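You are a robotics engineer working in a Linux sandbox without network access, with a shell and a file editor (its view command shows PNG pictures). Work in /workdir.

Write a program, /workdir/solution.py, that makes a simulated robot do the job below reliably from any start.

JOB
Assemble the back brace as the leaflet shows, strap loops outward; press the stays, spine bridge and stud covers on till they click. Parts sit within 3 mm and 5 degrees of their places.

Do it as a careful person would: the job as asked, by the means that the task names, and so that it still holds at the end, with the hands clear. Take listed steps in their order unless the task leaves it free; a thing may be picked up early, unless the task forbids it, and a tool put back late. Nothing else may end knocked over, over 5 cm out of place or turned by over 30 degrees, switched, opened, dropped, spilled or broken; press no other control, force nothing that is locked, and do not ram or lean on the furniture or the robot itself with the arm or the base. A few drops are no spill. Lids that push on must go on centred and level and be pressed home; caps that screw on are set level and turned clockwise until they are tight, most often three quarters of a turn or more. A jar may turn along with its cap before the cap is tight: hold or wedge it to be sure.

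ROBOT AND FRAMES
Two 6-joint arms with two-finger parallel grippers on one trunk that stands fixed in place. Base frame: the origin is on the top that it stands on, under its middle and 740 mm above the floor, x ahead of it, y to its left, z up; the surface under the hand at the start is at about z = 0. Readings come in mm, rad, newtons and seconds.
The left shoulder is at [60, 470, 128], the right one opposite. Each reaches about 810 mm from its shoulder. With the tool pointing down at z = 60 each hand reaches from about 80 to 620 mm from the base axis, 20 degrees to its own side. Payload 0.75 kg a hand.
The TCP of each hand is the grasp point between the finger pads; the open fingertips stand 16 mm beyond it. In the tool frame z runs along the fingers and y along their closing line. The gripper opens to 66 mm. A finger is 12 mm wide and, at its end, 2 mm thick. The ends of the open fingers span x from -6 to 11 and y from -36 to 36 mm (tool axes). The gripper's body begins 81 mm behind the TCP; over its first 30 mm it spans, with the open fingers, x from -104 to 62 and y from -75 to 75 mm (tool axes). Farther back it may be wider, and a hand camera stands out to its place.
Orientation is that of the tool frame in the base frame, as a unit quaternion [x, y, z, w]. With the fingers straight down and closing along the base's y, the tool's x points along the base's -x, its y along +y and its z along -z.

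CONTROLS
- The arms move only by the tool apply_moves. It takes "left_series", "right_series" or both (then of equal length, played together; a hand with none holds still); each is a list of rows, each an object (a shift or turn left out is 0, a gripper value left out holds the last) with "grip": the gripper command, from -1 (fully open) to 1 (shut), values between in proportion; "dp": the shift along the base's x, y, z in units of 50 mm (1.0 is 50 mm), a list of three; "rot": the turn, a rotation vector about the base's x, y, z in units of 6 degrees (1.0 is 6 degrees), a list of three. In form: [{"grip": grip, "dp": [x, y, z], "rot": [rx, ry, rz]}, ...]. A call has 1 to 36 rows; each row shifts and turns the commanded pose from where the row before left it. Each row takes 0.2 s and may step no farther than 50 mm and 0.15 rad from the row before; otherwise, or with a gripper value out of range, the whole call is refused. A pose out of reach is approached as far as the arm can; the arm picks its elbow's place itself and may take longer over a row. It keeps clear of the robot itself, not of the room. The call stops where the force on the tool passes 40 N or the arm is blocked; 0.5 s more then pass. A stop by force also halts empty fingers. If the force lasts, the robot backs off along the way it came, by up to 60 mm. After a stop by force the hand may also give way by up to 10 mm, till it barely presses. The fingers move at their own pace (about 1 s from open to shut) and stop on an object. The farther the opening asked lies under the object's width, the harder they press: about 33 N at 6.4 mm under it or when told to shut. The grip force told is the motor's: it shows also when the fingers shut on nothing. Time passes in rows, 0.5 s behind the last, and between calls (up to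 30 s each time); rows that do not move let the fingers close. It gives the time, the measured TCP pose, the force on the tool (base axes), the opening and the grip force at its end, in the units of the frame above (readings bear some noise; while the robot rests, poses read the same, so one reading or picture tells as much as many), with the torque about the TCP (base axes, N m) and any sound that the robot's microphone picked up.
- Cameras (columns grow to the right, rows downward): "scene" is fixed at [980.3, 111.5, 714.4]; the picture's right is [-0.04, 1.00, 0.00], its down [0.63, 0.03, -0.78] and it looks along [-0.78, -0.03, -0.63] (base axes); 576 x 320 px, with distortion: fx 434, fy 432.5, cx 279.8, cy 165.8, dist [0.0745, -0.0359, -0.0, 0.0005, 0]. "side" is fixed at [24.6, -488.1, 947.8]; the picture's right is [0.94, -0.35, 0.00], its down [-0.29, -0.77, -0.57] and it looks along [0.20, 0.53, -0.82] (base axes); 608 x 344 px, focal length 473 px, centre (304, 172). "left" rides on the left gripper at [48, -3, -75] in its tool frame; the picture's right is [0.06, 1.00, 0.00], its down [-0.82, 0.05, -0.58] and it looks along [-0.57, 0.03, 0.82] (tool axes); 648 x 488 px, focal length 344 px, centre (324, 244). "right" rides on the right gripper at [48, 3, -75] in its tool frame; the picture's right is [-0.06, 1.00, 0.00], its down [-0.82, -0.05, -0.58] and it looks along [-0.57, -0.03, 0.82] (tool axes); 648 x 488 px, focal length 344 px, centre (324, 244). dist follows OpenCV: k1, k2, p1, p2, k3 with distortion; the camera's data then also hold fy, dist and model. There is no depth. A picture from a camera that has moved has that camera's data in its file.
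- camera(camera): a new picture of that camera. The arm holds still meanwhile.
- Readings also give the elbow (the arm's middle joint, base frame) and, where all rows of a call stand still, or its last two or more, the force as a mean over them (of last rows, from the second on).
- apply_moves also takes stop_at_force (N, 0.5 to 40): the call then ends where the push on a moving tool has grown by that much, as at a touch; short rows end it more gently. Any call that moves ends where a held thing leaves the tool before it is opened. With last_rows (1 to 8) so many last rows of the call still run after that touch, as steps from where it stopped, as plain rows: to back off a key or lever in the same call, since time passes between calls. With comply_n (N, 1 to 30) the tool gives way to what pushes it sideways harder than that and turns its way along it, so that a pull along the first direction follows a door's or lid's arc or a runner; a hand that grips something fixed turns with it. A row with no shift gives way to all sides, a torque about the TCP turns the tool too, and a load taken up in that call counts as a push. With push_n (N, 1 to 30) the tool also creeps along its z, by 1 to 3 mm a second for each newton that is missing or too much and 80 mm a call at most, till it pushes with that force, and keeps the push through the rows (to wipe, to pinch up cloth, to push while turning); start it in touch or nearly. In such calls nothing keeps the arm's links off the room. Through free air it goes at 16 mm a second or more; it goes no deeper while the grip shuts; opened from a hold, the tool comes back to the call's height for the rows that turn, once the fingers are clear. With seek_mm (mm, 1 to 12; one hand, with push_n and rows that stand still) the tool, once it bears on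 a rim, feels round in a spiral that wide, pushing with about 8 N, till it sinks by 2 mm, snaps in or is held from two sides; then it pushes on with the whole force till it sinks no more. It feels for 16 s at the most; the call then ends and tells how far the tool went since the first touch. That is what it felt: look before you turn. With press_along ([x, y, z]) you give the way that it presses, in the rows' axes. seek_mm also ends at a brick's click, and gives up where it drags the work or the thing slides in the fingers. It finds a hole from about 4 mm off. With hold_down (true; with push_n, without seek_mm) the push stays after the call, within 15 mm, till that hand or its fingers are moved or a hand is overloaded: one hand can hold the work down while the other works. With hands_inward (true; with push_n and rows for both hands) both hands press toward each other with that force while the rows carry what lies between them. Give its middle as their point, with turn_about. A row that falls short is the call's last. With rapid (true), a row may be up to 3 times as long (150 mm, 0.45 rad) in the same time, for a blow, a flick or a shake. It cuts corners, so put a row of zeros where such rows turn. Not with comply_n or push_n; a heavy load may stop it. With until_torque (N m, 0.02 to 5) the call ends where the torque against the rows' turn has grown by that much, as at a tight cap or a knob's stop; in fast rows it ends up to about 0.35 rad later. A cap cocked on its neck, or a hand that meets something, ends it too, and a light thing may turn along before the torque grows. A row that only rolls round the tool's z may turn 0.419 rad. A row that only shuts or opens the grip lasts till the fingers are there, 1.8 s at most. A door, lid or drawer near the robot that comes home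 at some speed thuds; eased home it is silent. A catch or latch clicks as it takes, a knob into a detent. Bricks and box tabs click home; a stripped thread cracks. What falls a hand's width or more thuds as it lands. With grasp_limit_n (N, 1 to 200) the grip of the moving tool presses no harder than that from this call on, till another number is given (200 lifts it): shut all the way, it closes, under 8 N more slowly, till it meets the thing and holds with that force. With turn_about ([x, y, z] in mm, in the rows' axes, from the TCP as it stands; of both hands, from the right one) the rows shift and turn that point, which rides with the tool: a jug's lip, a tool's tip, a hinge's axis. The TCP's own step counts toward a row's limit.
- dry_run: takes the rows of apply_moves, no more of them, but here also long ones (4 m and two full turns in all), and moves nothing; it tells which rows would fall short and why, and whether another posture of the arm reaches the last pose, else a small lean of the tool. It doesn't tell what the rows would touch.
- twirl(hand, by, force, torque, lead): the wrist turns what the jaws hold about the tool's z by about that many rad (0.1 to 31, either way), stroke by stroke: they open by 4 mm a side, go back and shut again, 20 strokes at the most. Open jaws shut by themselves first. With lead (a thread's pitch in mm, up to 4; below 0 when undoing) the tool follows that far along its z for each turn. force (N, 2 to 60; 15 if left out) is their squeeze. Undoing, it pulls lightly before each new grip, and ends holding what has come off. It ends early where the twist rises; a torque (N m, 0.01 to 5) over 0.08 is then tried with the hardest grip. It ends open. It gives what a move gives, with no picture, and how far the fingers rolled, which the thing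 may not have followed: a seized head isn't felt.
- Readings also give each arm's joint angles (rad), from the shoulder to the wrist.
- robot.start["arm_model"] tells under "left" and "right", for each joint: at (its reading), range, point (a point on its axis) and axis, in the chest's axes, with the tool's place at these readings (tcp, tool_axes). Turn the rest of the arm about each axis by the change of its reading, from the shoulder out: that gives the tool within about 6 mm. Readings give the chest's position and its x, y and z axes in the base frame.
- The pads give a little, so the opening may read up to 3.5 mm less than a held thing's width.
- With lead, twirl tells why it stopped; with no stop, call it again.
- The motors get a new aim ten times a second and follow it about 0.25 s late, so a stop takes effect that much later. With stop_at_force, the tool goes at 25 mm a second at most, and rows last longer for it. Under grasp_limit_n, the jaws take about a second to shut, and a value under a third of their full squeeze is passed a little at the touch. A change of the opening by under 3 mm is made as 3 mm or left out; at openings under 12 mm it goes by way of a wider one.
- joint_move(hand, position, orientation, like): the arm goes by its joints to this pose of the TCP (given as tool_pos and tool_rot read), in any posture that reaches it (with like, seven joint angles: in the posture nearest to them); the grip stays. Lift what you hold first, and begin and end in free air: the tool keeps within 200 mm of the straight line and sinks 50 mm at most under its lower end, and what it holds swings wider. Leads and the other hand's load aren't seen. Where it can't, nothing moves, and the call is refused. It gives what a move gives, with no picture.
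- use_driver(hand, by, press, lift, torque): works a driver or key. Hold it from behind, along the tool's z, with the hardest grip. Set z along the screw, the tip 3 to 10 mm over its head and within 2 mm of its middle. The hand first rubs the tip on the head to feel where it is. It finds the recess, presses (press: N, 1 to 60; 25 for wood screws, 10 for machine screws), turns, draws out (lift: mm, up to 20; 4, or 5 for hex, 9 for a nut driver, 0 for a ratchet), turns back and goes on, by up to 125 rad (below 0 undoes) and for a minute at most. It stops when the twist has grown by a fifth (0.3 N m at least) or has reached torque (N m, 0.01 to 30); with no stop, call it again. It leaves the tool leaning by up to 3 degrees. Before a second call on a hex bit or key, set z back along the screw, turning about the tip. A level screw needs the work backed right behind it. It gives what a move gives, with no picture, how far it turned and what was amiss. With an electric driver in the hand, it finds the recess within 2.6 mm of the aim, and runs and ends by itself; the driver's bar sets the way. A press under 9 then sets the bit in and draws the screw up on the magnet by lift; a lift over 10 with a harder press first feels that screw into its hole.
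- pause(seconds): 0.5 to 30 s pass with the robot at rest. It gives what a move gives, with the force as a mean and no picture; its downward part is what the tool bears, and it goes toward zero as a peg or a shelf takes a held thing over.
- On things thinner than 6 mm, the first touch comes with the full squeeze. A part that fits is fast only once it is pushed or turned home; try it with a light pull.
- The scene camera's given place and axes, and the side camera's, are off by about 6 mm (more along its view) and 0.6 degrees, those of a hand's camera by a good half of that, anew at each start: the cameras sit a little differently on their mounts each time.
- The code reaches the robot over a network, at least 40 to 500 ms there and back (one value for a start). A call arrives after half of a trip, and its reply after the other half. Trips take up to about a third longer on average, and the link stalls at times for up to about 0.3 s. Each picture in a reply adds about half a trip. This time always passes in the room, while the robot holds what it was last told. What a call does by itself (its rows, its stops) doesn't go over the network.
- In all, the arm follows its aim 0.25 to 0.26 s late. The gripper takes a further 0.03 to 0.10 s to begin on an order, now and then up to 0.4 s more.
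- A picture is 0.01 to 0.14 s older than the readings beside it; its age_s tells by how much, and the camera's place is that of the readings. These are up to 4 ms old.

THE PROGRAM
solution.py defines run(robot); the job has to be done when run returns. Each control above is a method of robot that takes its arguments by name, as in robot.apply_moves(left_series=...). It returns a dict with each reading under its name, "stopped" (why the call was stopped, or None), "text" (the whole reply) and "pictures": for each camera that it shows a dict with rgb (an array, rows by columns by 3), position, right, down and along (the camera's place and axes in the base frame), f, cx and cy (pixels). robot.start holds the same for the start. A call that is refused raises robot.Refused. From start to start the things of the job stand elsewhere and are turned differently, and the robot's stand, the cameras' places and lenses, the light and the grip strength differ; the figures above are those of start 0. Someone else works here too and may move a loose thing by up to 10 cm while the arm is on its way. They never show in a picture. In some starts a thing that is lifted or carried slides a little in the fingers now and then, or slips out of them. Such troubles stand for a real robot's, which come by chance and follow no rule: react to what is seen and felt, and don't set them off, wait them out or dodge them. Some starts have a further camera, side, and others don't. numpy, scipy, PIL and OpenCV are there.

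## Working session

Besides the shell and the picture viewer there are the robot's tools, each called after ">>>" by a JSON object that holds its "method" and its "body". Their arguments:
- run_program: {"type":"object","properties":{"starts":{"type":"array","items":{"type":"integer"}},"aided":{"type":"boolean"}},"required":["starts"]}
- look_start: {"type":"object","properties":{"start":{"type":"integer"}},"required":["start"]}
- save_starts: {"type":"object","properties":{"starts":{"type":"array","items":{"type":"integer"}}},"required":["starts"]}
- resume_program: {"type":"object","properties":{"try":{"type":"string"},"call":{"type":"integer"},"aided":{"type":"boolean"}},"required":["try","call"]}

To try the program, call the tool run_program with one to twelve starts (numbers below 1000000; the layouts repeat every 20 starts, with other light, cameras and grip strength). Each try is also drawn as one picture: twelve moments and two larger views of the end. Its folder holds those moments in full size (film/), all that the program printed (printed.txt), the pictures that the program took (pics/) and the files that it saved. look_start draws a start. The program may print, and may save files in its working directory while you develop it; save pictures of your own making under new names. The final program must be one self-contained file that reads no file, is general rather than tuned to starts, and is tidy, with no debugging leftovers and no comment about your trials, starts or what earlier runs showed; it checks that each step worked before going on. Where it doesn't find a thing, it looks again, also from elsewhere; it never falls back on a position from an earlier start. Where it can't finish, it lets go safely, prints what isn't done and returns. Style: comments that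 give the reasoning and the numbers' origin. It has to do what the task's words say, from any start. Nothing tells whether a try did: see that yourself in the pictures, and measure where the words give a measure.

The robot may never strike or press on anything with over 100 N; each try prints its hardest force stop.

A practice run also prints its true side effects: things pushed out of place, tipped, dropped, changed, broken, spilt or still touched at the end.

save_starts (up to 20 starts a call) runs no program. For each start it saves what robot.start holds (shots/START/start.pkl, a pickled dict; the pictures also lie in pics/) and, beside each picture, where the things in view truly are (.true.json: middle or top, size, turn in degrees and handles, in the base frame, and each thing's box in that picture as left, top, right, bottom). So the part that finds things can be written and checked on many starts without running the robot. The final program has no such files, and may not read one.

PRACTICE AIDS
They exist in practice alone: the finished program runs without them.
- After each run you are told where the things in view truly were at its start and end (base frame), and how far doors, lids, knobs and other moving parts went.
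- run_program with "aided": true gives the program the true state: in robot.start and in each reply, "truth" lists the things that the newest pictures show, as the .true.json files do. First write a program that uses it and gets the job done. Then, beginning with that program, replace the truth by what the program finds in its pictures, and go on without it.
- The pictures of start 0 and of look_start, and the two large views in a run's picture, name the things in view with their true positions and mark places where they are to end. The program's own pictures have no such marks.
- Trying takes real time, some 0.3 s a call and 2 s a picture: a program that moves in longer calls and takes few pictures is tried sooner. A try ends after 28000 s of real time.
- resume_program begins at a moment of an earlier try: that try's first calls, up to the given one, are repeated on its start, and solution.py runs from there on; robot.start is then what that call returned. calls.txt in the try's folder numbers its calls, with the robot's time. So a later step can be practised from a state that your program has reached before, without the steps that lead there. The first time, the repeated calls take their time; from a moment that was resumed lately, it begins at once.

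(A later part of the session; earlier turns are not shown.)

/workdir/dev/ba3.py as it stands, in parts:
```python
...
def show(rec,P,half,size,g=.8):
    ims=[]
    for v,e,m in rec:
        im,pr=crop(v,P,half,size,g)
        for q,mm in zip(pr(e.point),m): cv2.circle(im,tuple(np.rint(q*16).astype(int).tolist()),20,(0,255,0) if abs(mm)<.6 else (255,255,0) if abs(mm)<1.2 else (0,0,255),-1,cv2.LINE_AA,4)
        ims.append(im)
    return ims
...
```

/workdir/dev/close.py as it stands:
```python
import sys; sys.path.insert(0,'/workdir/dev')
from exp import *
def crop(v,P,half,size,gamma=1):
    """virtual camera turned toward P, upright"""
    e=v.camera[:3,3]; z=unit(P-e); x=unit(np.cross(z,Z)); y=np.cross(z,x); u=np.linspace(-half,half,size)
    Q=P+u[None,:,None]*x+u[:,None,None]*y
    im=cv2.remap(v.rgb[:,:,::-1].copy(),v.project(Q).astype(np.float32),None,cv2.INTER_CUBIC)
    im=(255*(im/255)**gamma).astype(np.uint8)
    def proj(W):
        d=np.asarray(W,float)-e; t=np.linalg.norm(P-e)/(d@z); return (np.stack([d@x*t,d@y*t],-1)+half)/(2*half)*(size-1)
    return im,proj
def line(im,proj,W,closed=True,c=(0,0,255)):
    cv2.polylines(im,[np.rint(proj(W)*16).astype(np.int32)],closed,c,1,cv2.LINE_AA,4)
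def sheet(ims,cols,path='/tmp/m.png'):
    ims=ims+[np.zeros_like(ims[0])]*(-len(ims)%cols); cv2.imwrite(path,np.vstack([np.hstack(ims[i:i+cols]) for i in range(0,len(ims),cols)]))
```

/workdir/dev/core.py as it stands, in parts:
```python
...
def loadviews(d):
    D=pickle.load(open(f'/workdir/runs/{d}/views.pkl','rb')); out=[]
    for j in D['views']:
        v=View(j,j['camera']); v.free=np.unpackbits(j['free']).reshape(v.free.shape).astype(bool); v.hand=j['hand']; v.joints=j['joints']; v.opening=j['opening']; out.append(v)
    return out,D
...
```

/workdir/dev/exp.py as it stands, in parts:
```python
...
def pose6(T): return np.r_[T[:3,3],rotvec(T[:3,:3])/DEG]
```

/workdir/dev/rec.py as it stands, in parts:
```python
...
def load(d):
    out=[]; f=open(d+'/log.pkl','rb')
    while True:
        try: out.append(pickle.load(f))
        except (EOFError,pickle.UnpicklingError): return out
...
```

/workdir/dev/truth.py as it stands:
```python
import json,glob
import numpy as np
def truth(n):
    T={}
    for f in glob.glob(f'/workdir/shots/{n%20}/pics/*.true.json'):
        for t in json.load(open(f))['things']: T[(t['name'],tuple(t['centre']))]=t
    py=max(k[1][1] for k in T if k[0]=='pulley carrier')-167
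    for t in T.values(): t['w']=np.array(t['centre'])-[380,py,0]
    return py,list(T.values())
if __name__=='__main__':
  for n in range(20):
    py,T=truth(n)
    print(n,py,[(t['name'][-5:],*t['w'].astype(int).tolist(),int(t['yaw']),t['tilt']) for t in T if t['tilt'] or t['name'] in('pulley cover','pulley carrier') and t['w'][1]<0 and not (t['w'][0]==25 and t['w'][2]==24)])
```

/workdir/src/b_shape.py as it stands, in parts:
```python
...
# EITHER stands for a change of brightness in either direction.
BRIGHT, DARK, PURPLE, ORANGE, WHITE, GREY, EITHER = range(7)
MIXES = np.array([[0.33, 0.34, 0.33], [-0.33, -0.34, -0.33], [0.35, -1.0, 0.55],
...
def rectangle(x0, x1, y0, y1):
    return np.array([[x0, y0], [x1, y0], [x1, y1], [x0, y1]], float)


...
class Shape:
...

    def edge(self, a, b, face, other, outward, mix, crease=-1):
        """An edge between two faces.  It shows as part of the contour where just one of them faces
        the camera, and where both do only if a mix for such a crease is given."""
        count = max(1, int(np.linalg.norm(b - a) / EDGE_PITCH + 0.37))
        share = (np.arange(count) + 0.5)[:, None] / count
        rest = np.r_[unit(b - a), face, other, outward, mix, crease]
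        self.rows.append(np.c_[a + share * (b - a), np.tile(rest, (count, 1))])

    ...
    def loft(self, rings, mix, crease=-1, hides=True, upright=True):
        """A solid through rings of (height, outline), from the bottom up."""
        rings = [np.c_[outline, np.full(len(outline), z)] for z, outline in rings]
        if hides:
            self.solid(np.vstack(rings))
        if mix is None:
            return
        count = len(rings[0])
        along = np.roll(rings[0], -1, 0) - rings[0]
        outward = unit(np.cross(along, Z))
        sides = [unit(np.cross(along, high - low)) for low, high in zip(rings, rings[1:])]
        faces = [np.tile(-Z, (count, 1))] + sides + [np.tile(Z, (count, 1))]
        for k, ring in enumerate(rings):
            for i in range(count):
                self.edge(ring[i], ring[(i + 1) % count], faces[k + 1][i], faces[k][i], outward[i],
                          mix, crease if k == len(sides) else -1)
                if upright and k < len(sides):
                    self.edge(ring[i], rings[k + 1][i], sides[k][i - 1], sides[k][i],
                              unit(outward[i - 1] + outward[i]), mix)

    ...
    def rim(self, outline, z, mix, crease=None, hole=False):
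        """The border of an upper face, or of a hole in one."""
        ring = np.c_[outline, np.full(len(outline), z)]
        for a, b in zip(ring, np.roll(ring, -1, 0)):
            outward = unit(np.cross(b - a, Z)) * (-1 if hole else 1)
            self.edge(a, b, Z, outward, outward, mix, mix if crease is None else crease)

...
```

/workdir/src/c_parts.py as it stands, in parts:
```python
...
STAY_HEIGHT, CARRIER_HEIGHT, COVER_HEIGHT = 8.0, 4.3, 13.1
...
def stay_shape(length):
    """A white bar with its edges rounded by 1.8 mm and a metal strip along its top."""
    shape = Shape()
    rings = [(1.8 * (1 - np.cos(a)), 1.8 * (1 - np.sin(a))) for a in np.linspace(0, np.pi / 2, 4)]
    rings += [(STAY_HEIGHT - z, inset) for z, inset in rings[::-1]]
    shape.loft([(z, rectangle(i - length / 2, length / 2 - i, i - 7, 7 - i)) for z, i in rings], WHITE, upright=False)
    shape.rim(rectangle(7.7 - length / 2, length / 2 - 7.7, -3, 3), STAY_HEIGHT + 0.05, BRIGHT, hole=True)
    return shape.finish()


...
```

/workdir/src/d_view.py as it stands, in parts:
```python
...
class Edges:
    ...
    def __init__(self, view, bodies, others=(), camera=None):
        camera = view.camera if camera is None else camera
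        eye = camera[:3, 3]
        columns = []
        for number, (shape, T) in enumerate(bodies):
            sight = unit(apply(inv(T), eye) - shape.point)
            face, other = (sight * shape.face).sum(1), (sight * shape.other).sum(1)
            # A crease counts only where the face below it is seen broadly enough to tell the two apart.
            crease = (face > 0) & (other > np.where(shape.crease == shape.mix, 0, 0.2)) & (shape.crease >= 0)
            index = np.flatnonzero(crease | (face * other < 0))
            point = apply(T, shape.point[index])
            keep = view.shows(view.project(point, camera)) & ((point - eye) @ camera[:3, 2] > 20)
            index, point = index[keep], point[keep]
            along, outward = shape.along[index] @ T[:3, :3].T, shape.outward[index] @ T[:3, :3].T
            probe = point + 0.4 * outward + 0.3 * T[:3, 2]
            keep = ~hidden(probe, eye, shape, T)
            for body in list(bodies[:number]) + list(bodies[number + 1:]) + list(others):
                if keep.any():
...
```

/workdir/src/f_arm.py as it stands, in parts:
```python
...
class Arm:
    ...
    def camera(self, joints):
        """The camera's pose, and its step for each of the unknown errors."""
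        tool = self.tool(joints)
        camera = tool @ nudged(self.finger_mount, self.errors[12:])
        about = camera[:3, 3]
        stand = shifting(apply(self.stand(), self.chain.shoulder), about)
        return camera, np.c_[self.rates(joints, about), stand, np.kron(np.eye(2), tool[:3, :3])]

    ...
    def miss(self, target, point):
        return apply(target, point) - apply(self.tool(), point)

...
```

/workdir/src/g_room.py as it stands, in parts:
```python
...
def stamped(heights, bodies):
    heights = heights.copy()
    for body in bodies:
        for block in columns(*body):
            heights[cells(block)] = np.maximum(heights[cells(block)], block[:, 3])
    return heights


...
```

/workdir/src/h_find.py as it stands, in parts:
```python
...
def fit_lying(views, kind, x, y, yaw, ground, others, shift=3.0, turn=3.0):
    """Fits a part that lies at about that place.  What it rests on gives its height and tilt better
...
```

>>> {"method": "resume_program", "body": {"try": "018_start0", "call": 55, "aided": true}}

```text
start 0: the program ran to its end; ended at 768 s after 401 calls; force stops 0; side effects: none; picture: runs/021_start0/film.png
truly, at the start (base frame, mm): pulley carrier middle [405.0, -128.0, 24.0], turned -90.0 degrees; lace pulley middle [171.0, 56.0, 4.0], turned 90.0 degrees; lace pulley middle [262.0, -242.0, 13.0], turned -96.0 degrees; lace pulley middle [116.0, -140.0, 4.0], turned -172.0 degrees; pulley cover middle [405.0, -215.0, 24.0], turned -90.0 degrees; pulley carrier middle [405.0, 222.0, 24.0], turned -90.0 degrees; lace pulley middle [190.0, -180.0, 13.0], turned 22.0 degrees; lace pulley middle [207.0, -47.0, 13.0], turned 158.0 degrees; lace pulley middle [123.0, -76.0, 4.0], turned -83.0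 degrees; pulley cover middle [287.0, -298.0, 20.0], turned -103.0 degrees; short stay middle [405.0, 376.0, 21.0], turned -90.0 degrees; long stay middle [405.0, 420.0, 21.0], turned -90.0 degrees; long stay middle [405.0, 332.0, 21.0], turned -90.0 degrees; short stay middle [405.0, 288.0, 21.0], turned -90.0 degrees; stud cover middle [153.0, 215.0, 6.0], turned 79.0 degrees; stud cover middle [291.0, 339.0, 15.0], turned -84.0 degrees
truly, at the end (base frame, mm): pulley carrier middle [405.0, -128.0, 24.0], turned -90.0 degrees; lace pulley middle [171.0, 56.0, 4.0], turned 90.0 degrees; lace pulley middle [262.0, -242.0, 13.0], turned -96.0 degrees; lace pulley middle [116.0, -140.0, 4.0], turned -172.0 degrees; pulley cover middle [405.0, -215.0, 24.0], turned -90.0 degrees; pulley carrier middle [405.0, 222.0, 24.0], turned -90.0 degrees; lace pulley middle [190.0, -180.0, 13.0], turned 22.0 degrees; lace pulley middle [207.0, -47.0, 13.0], turned 158.0 degrees; lace pulley middle [123.0, -76.0, 4.0], turned -83.0 degrees; pulley cover middle [287.0, -298.0, 20.0], turned -103.0 degrees; short stay middle [405.0, 376.0, 21.0], turned -90.0 degrees; long stay middle [405.0, 420.0, 21.0], turned -90.0 degrees; long stay middle [405.0, 332.0, 21.0], turned -90.0 degrees; short stay middle [405.0, 288.0, 21.0], turned -90.0 degrees; stud cover middle [153.0, 215.0, 6.0], turned 79.0 degrees; stud cover middle [291.0, 339.0, 15.0], turned -84.0 degrees
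0.  1.1 0.  0.  0.  0. ] [-0.3  0.2  0.4  0.1 -2.6 -0.4] [-0.85 -0.21 -0.31]
       [ 0.  -0.   0.   0.   3.6  0. ] [-0.   0.2 -0.6 -0.4  8.3  0.4] [ 0.8  -0.28 -0.26]
       [ 0.   0.   0.   0.  -4.1  0. ] [-0.1  1.3 -2.7 -2.2  3.3  0.7] [ 0.88  0.17 -0.32]
       [ 0.   0.   0.   0.  -4.3  0. ] [-0.1  0.4 -1.1 -0.   0.7 -0. ] [ 0.75  0.22 -0.42]
right 2 [[0.7, 0.2, -0.4], [-1.8, -0.1, 1.3], [-0.7, 0.1, 3.5], [0.9, -0.3, 8.1], [-1.4, -0.4, 12.2]] [-0.  -0.3  0.1]
right 0 [[-0.2, -0.1, -0.2], [0.7, -0.0, 2.0], [0.3, -0.1, 5.6], [1.2, 0.0, 7.1], [1.3, -0.2, 9.2]] [ 0.1 -0.3  0.1]
right 1 [[0.3, -0.0, 0.2], [-0.1, 0.7, 1.7], [-0.3, 0.2, 3.9], [0.7, 1.1, 4.9], [-0.8, 0.1, 5.6]] [ 0.2 -0.  -0. ]
right 2 [[-0.8, 0.1, -2.4], [-0.2, -0.1, -2.1], [0.0, 0.1, -1.8], [-0.3, 0.2, -1.7], [1.9, -0.7, 4.4]] [ 0.3 -0.5 -0.1]
right 0 [[-1.5, -0.2, -0.3], [-0.5, -0.1, 1.9], [0.8, -0.2, 4.4], [0.2, -0.1, 6.4], [-0.7, -0.1, 7.1]] [-0.   0.  -0.2]
right 1 [[-1.0, -0.7, 0.9], [0.1, -0.3, 2.3], [0.2, -0.4, 6.3], [-1.7, -0.3, 6.3], [1.1, -0.2, 9.0]] [ 0.4  0.3 -0.2]
right 2 [[-0.2, -0.1, -0.4], [-0.5, 0.0, -0.2], [-0.8, 0.0, 1.3], [0.8, 0.3, 5.8], [-0.6, 0.2, 8.8]] [ 0.2 -0.   0. ]
right 0 [[1.0, -0.2, 1.2], [1.0, -0.0, 3.0], [0.4, 0.3, 3.5], [-0.0, 0.6, 6.5], [-0.3, 0.3, 7.1]] [ 0.1  0.  -0.1]
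right 1 [[0.4, 0.2, -0.5], [-0.8, -0.2, 0.5], [-0.2, -0.1, 2.7], [1.1, 0.3, 4.9], [-0.3, 0.1, 8.1]] [ 0.1 -0.  -0.1]
right 2 [[-0.3, 0.1, 0.2], [0.1, 0.0, 3.0], [0.4, -0.4, 6.4], [-0.5, 0.5, 9.7], [-0.4, 0.2, 11.4]] [-0.   0.2 -0. ]
right 0 [[-0.1, 0.8, 0.3], [-0.5, 0.7, 1.3], [0.3, 0.7, 3.7], [0.4, 0.8, 5.8], [-0.6, 0.8, 7.9]] [-0.   0.3 -0.1]
right 1 [[0.2, 0.1, 0.3], [-0.2, 0.0, 2.5], [0.5, 0.4, 4.2], [-1.2, 0.3, 4.7], [1.2, 0.3, 8.2]] [0.4 0.2 0. ]
right 2 [[0.2, -0.2, 1.0], [-1.3, -0.2, 1.0], [1.0, -0.1, 4.6], [1.3, -0.1, 7.6], [-0.2, -0.4, 10.2]] [-0.2 -0.1 -0.1]
right 0 [[0.3, -0.3, -1.3], [-0.9, -0.1, 0.4], [-0.0, -0.1, 3.2], [0.0, -0.7, 4.5], [-0.7, 0.0, 6.4]] [-0.8 -0.6  0.1]
right 1 [[0.1, -0.1, 0.5], [0.2, -0.7, 2.7], [0.2, -0.7, 4.2], [-0.7, 0.5, 6.0], [-0.3, -0.7, 7.2]] [ 0.1 -0.4 -0.1]
right 2 [[-0.1, -0.4, 0.3], [-1.6, -0.2, 1.6], [0.8, -1.0, 3.9], [0.5, -0.4, 5.2], [-1.1, -1.2, 7.2]] [-0.1 -0.2  0.1]
0 [[0.74, 0.65, 0.52, 0.47, 0.71], [0.49, 0.37, 0.39, 0.43, 0.34]] None
1 [[0.37, 0.54, 0.47, 1.15, 0.77], [0.27, 0.46, 0.45, 0.51, 0.49]] [8, 6, 8, 4, 1, 2, 6, 6, 8, 2, 4, 4]
2 [[0.42, 0.92, 0.6, 0.7, 1.0], [0.22, 0.25, 0.42, 0.29, 0.54]] [5, 8, 6, 1, 7, 4, 8, 8, 5, 4, 5, 2]
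```

```bash
cd /workdir && head -32 runs/021*/printed.txt
```

```text
left 0 [[-0.1, 0.7, 0.6], [0.2, -0.3, 4.5], [0.0, -0.4, 5.3], [0.0, 0.1, 6.6], [1.4, -0.0, 9.4]] [ 0.1 -0.3 -0.2]
       [ 2.3  8.1 -0.   0.  -4.7 -6.1] [ 1.8  5.2 -0.6 -0.5 -7.3 -3. ] [-0.9  -0.4  -2.01]
       [1.2 7.5 0.  0.  0.  0. ] [-0.2  3.6  1.1  0.3 -4.6 -0.9] [-1.26 -0.53 -0.6 ]
       [1.  2.  0.  0.  5.3 0. ] [0.4 7.6 0.1 0.2 8.4 2.2] [1.05 0.06 1.67]
       [ 0.  -5.6  0.   0.  -3.  -5.2] [-0.3  0.  -0.2 -0.5 -6.7 -4.8] [-0.44 -0.43  1.69]
       [ 1.  -5.4  0.   0.   3.9  0. ] [ 2.5 -2.3 -1.2 -2.5  6.6  4.3] [0.47 0.1  0.7 ]
       [ 0.  -3.3  0.   0.   0.   0. ] [-0.   0.1 -1.2 -0.4  5.7 -1.3] [1.24 0.22 0.4 ]
       [ 0.  -1.7  0.   0.  -5.5  0. ] [ 0.2 -1.5  0.3 -1.3 -8.8  0.5] [-0.55 -0.34  0.13]
       [0.  0.  0.  0.  2.6 0. ] [-1.1 -1.2  0.2  3.1  0.7 -6.4] [-0.56 -0.08 -0.3 ]
left 1 [[-0.6, -0.1, -0.3], [-0.1, 0.3, 1.5], [0.0, 0.1, 3.9], [-0.1, 0.7, 5.3], [-0.7, -0.1, 5.3]] [0.4 0.1 0.2]
       [1.5 5.9 0.  0.  0.  0. ] [ 2.9  7.6  0.6 -0.7 -1.1  2.3] [-0.11  0.44 -1.26]
       [-1.   2.4  0.   0.   0.   0. ] [-2.5  4.6 -0.3  2.   2.1 -3.1] [ 0.6  -0.31  0.61]
       [ 0.  -1.8  0.   0.  -2.9  0. ] [ 0.8 -0.3 -0.   2.8 -0.7  1.6] [0.51 0.59 0.58]
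       [-1.6 -1.8  0.   0.  -2.4 -2.7] [-2.3  0.  -0.4  0.  -0.2 -2.3] [ 0.34 -0.34  0.48]
       [ 0.8 -2.1  0.   0.   0.   0. ] [-0.4 -1.1  0.5  0.7 -1.4 -0.6] [ 0.16 -0.34  0.17]
left 2 [[0.2, -0.3, 0.2], [0.2, 0.2, 2.8], [0.2, 0.4, 4.1], [-1.4, -0.1, 4.1], [0.6, -0.3, 7.0]] [-0.3 -0.5 -0. ]
left 0 [[0.1, 0.2, 0.6], [0.6, 0.2, 2.3], [0.8, 0.1, 4.7], [0.5, -0.1, 7.0], [0.3, 0.1, 9.5]] [ 0.  -0.3  0. ]
left 1 [[0.1, 0.0, -0.6], [-0.6, 0.0, -0.1], [-0.2, -0.1, 1.3], [0.8, 0.2, 4.6], [1.5, 0.1, 9.5]] [-0.4 -0.3 -0. ]
left 2 [[-0.8, 0.1, -0.3], [0.8, 0.1, 1.1], [0.6, 0.3, 2.6], [0.0, 0.2, 6.0], [-0.5, 0.2, 10.4]] [-0.3  0.1 -0. ]
left 0 [[-0.2, -0.4, 0.0], [0.5, -0.4, 2.8], [0.3, -0.4, 4.5], [-0.0, -0.5, 6.6], [-0.5, -0.1, 8.8]] [0.2 0.2 0.2]
left 1 [[-0.1, -0.3, -0.1], [-0.5, -0.4, 1.4], [-0.7, 0.7, 3.0], [-0.8, -0.8, 5.4], [-0.1, 0.8, 7.7]] [-0.5 -0.5  0. ]
left 2 [[-0.1, 0.0, -0.2], [0.2, 0.1, 1.1], [0.0, 0.2, 3.3], [-0.0, 0.2, 5.9], [0.3, 0.1, 7.3]] [-0.5 -0.5 -0. ]
left 0 [[-0.5, -0.8, -0.4], [-0.8, -0.9, 0.8], [-1.2, -0.9, 2.5], [0.0, -0.5, 5.9], [0.6, -0.3, 7.7]] [ 0.3 -0.   0.1]
left 1 [[0.2, -0.3, -0.0], [-0.5, 0.1, 2.4], [-0.6, -0.0, 4.9], [-0.3, 0.2, 6.9], [-0.8, -1.2, 9.0]] [ 0.1  0.2 -0.2]
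left 2 [[-0.0, -0.1, 0.5], [-0.5, 0.7, 1.4], [-0.1, -0.6, 3.3], [0.1, -0.3, 5.9], [-1.0, 0.4, 7.3]] [-0.1 -0.   0.5]
left 0 [[1.5, -0.6, 1.6], [0.7, -0.3, 2.2], [0.3, 0.0, 4.0], [-0.8, 0.2, 5.1], [0.1, 0.1, 7.0]] [0.1 0.3 0.1]
left 1 [[-0.2, 0.1, 0.3], [1.3, 1.0, 4.2], [0.7, -0.9, 7.1], [-1.7, -0.4, 8.2], [0.3, -0.3, 10.2]] [-0.2 -0.1 -0.3]
left 2 [[-0.1, 0.3, -0.0], [1.2, 0.1, 2.1], [1.1, 0.1, 4.6], [0.1, 0.4, 6.4], [-1.5, -1.0, 8.2]] [ 0.  -0.1 -0.1]
left 0 [[-0.8, 0.6, 0.1], [-0.3, 0.2, 2.4], [0.3, 0.5, 4.1], [-0.1, 0.5, 5.8], [-0.4, 0.5, 7.4]] [ 0.4 -0.4  0. ]
left 1 [[-0.1, 0.2, -0.6], [0.4, -0.0, 2.0], [-0.9, 0.1, 3.5], [-2.2, -0.4, 5.4], [-0.1, -0.1, 8.8]] [-0.4 -0.1  0. ]
left 2 [[0.1, -0.2, 0.0], [-0.5, -0.3, 1.8], [0.0, -0.3, 3.8], [0.1, -0.0, 5.8], [-0.8, 0.0, 6.8]] [0.3 0.1 0. ]
right 0 [[-0.1, 0.1, -0.1], [-0.4, 0.1, 1.9], [-0.2, -0.1, 3.9], [0.3, 0.1, 5.9], [0.3, -0.5, 8.8]] [-0.1 -0.  -0.1]
```

```bash
cd /workdir && cat > /tmp/t3.py <<'E'
import sys; sys.path.insert(0,'/workdir/dev')
from close import *
from rec import load
L=load('/workdir/runs/021_start0'); L=load('/workdir/runs/019_start0'); print([ (n,list(r.keys())) for n,k,r in L if n=='camera'][0]); print([r['left_tool_rot'] for n,k,r in L if n=='apply_moves'][0])
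vs,D=loadviews('015_start13'); vs=vs[8:12]+vs[20:24]
ground=stamped(np.zeros(MAP_CELLS,np.float32),[(JIG,np.eye(4)),(PANEL,np.eye(4))]); ims=[]
for k,y in((SHORT_STAY,233),(LONG_STAY,277),(SHORT_STAY,321),(LONG_STAY,365)):
    near=sorted(vs,key=lambda v:np.linalg.norm(v.camera[:3,3]-[25,y,15]))[:4]
    f=fit_lying(near,k,25,y,0,ground,[]); print(pose6(f.pose),f.count,round(f.support,2),round(f.weakest,2))
    i=0; rec=[]
    for v,e in f.sets: rec.append((v,e,f.miss[i:i+len(e)])); i+=len(e)
    ims+=show(rec[:1],np.array([25+k.size[0]/2-10,y,21.]),22,380)+show(rec[:1],np.array([25-k.size[0]/2+10,y,21.]),22,380)
sheet(ims,4)
E
python /tmp/t3.py
```

```text
('camera', ['stopped', 'text', 'taken', 'truth', 'pictures'])
[0.169, 0.985, 0.031, 0.018]
[ 27.23 233.16  17.35  -0.18   0.26  -0.01] 304 0.6 0.2Traceback (most recent call last):
  File "/tmp/t3.py", line 12, in <module>
    ims+=show(rec[:1],np.array([25+k.size[0]/2-10,y,21.]),22,380)+show(rec[:1],np.array([25-k.size[0]/2+10,y,21.]),22,380)
         ^^^^
NameError: name 'show' is not defined
```

View /tmp/m.png

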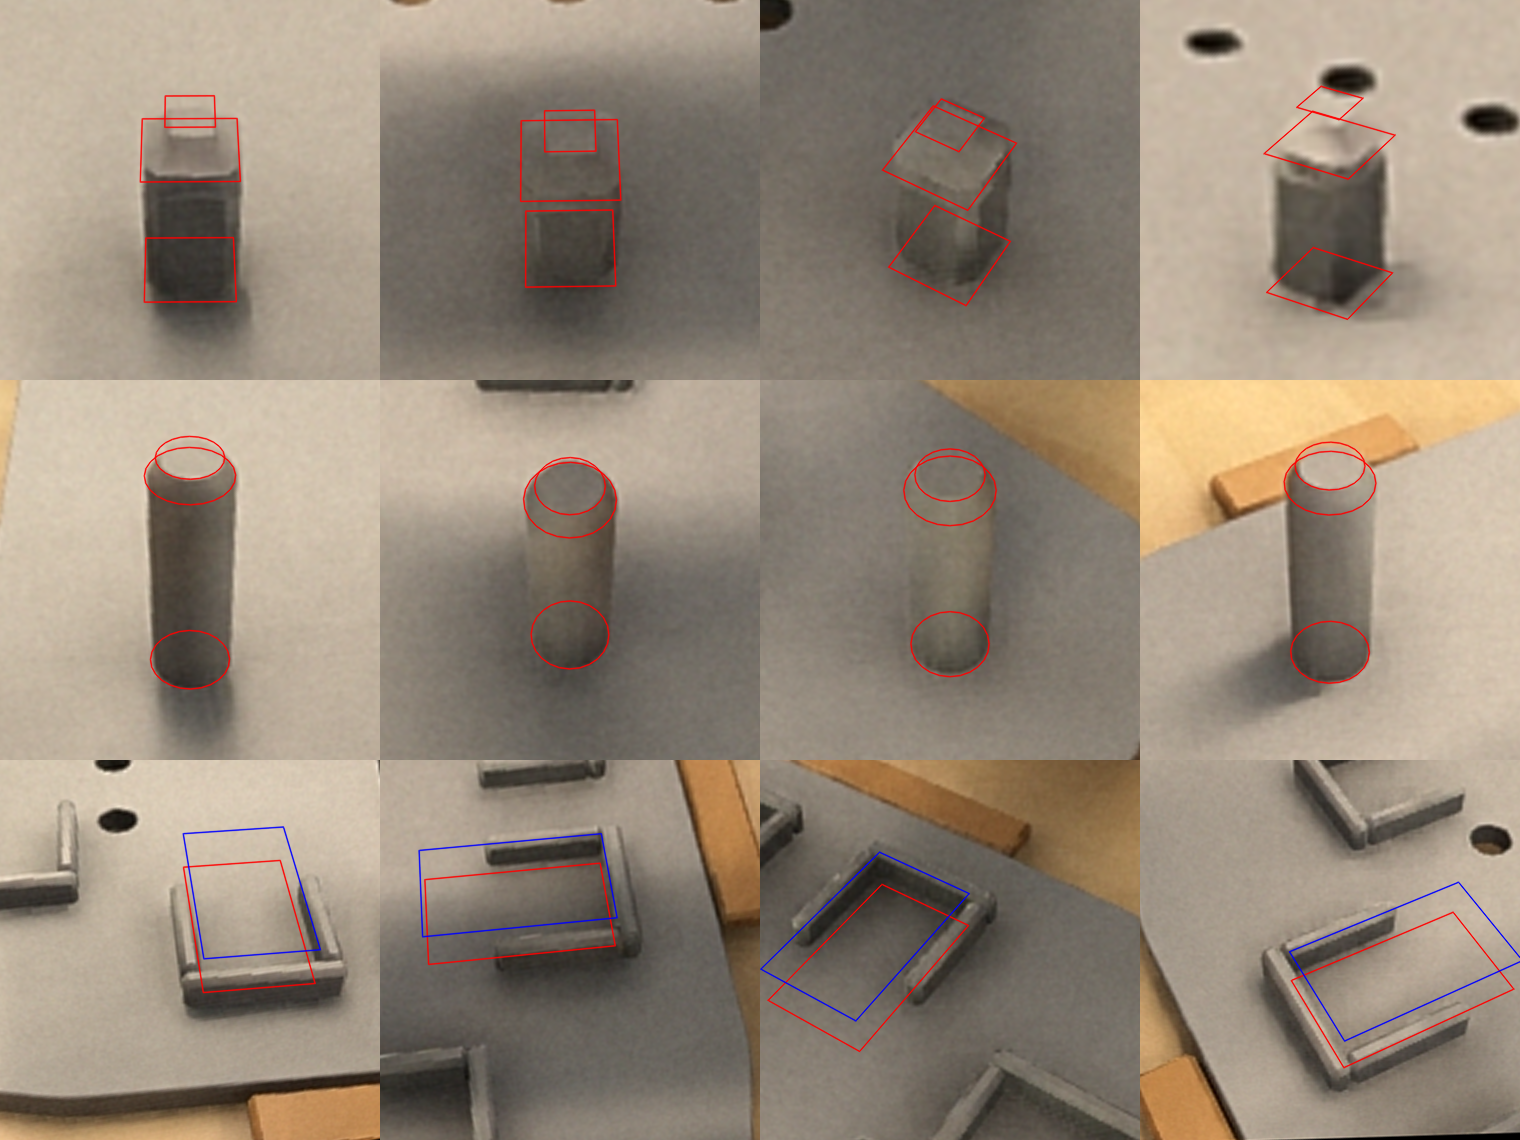

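```bash
cd /workdir && sed -i 's/from close import \*/from ba3 import */; s/,22,380)/,22,280)/g' /tmp/t3.py && python /tmp/t3.py && python - <<'E'
import sys; sys.path.insert(0,'/workdir/dev')
from rec import load
L=load('/workdir/runs/019_start0'); r=[r for n,k,r in L if n=='camera'][0]; print(r['text'],r['pictures'])
r=[r for n,k,r in L if n=='apply_moves'][0]; print(r['text'])
E
```

```text
('camera', ['stopped', 'text', 'taken', 'truth', 'pictures'])
[0.169, 0.985, 0.031, 0.018]
[ 27.23 233.16  17.35  -0.18   0.26  -0.01] 304 0.6 0.2
[ 26.51 277.64  17.4    0.15   0.66  -0.12] 534 0.44 0.25
[ 27.36 321.35  16.88  -0.08   0.05   0.24] 214 0.48 0.2
[ 26.98 365.53  17.02  -0.31  -0.04   0.07] 379 0.5 0.3
taken {'left': {'position': array([288. ,  49. ,  98.6]), 'right': array([ 1.520e-02,  9.999e-01, -6.000e-04]), 'down': array([ 0.3751, -0.0051,  0.927 ]), 'along': array([ 0.9268, -0.0143, -0.3752]), 'f': 344.0, 'cx': 324.0, 'cy': 244.0, 'age_s': 0.053}}
t: 123.5
left_tool_pos: [208.2, 393.3, 260.0]
left_tool_rot: [0.169, 0.985, 0.031, 0.018]
left_force: [0.0, 1.0, 0.5]
left_ft_torque: [0.01, -0.03, -0.02]
left_grip_width: 66.0
left_grip_force: 0.1
left_joint angles: [0.562, -0.637, 0.0, 2.025, -0.072, 1.745, 0.208]
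left_elbow: [-51.1, 540.1, 405.0]
right_tool_pos: [212.8, -386.0, 261.8]
right_tool_rot: [-0.165, 0.985, -0.051, 0.01]
right_force: [0.9, -0.7, -2.2]
right_ft_torque: [-0.01, 0.0, 0.07]
right_grip_width: 66.0
right_grip_force: 0.1
right_joint angles: [0.618, -0.59, 0.0, 1.993, -0.103, 1.765, 0.269]
right_elbow: [-36.1, -538.0, 410.0]
right joints allow a turn about the tool's z of: [2.793, -3.316]
chest position: [0.2, 0.1, 128.0]
chest axes: [[1.0, 0.0, 0.0], [0.0, 1.0, 0.0], [0.0, 0.0, 1.0]]
```

View /tmp/m.png

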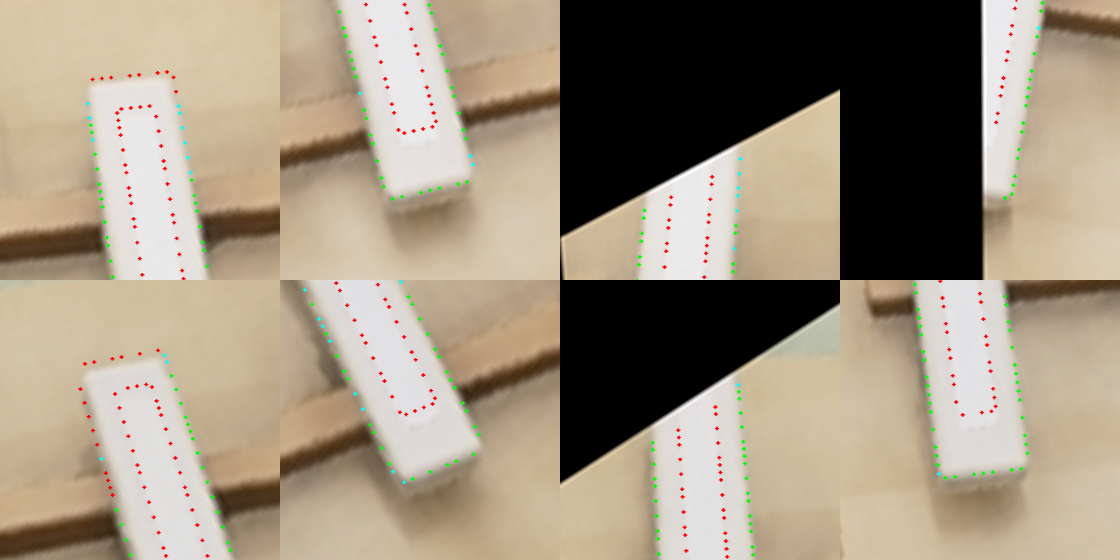

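```bash
cd /workdir && python - <<'E'
s=open('src/c_parts.py').read()
s=s.replace('''"""A white bar with its edges rounded by 1.8 mm and a metal strip along its top."""''','''"""A white bar with its edges rounded by 1.8 mm; its lit top ends halfway round them."""''')
s=s.replace("    shape.rim(rectangle(7.7 - length / 2, length / 2 - 7.7, -3, 3), STAY_HEIGHT + 0.05, BRIGHT, hole=True)\n","    shape.rim(rectangle(0.4 - length / 2, length / 2 - 0.4, -6.6, 6.6), STAY_HEIGHT - 0.6, UNSEEN, crease=BRIGHT)\n")
open('src/c_parts.py','w').write(s)
s=open('src/b_shape.py').read()
s=s.replace("BRIGHT, DARK, PURPLE, ORANGE, WHITE, GREY, EITHER = range(7)","UNSEEN, BRIGHT, DARK, PURPLE, ORANGE, WHITE, GREY, EITHER = range(-1, 7)").replace("crease=-1","crease=UNSEEN").replace("else -1)\n                if upright","else UNSEEN)\n                if upright")
open('src/b_shape.py','w').write(s)
s=open('src/d_view.py').read()
s=s.replace("(shape.crease >= 0)","(shape.crease != UNSEEN)").replace("crease | (face * other < 0))","crease | ((face * other < 0) & (shape.mix != UNSEEN)))")
open('src/d_view.py','w').write(s)
E
python /tmp/t3.py; for r in 015_start0 015_start6 015_start12 015_start13; do python dev/tfind.py $r; done
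```

```text
('camera', ['stopped', 'text', 'taken', 'truth', 'pictures'])
[0.169, 0.985, 0.031, 0.018]
[ 24.71 233.21  17.29  -0.32   0.05  -0.05] 212 0.86 0.52
[ 24.41 277.71  17.29  -0.21   0.32  -0.04] 379 0.77 0.62
[ 24.5  321.27  16.91  -0.08  -0.04   0.31] 142 0.85 0.56
[ 24.56 365.52  16.62  -0.37   0.04   0.06] 255 0.76 0.55
015_start0 basket -406.0
19 parts 0 tries 12.7 s
  mean [-0.26  0.02 -0.38] sd [0.24 0.38 0.26]
015_start6 basket -406.0
19 parts 0 tries 10.5 s
  BAD short stay [ 25. 233.  21.] 0 short stay [ 1.52 -0.07 -0.43] 0
  mean [ 0.3  -0.09 -0.51] sd [0.45 0.2  0.38]
015_start12 basket -408.0
19 parts 0 tries 9.3 s
  mean [-0.1   0.3  -0.14] sd [0.26 0.39 0.52]
015_start13 basket -406.0
19 parts 0 tries 8.7 s
  mean [-0.19 -0.13 -0.38] sd [0.33 0.43 0.44]
```

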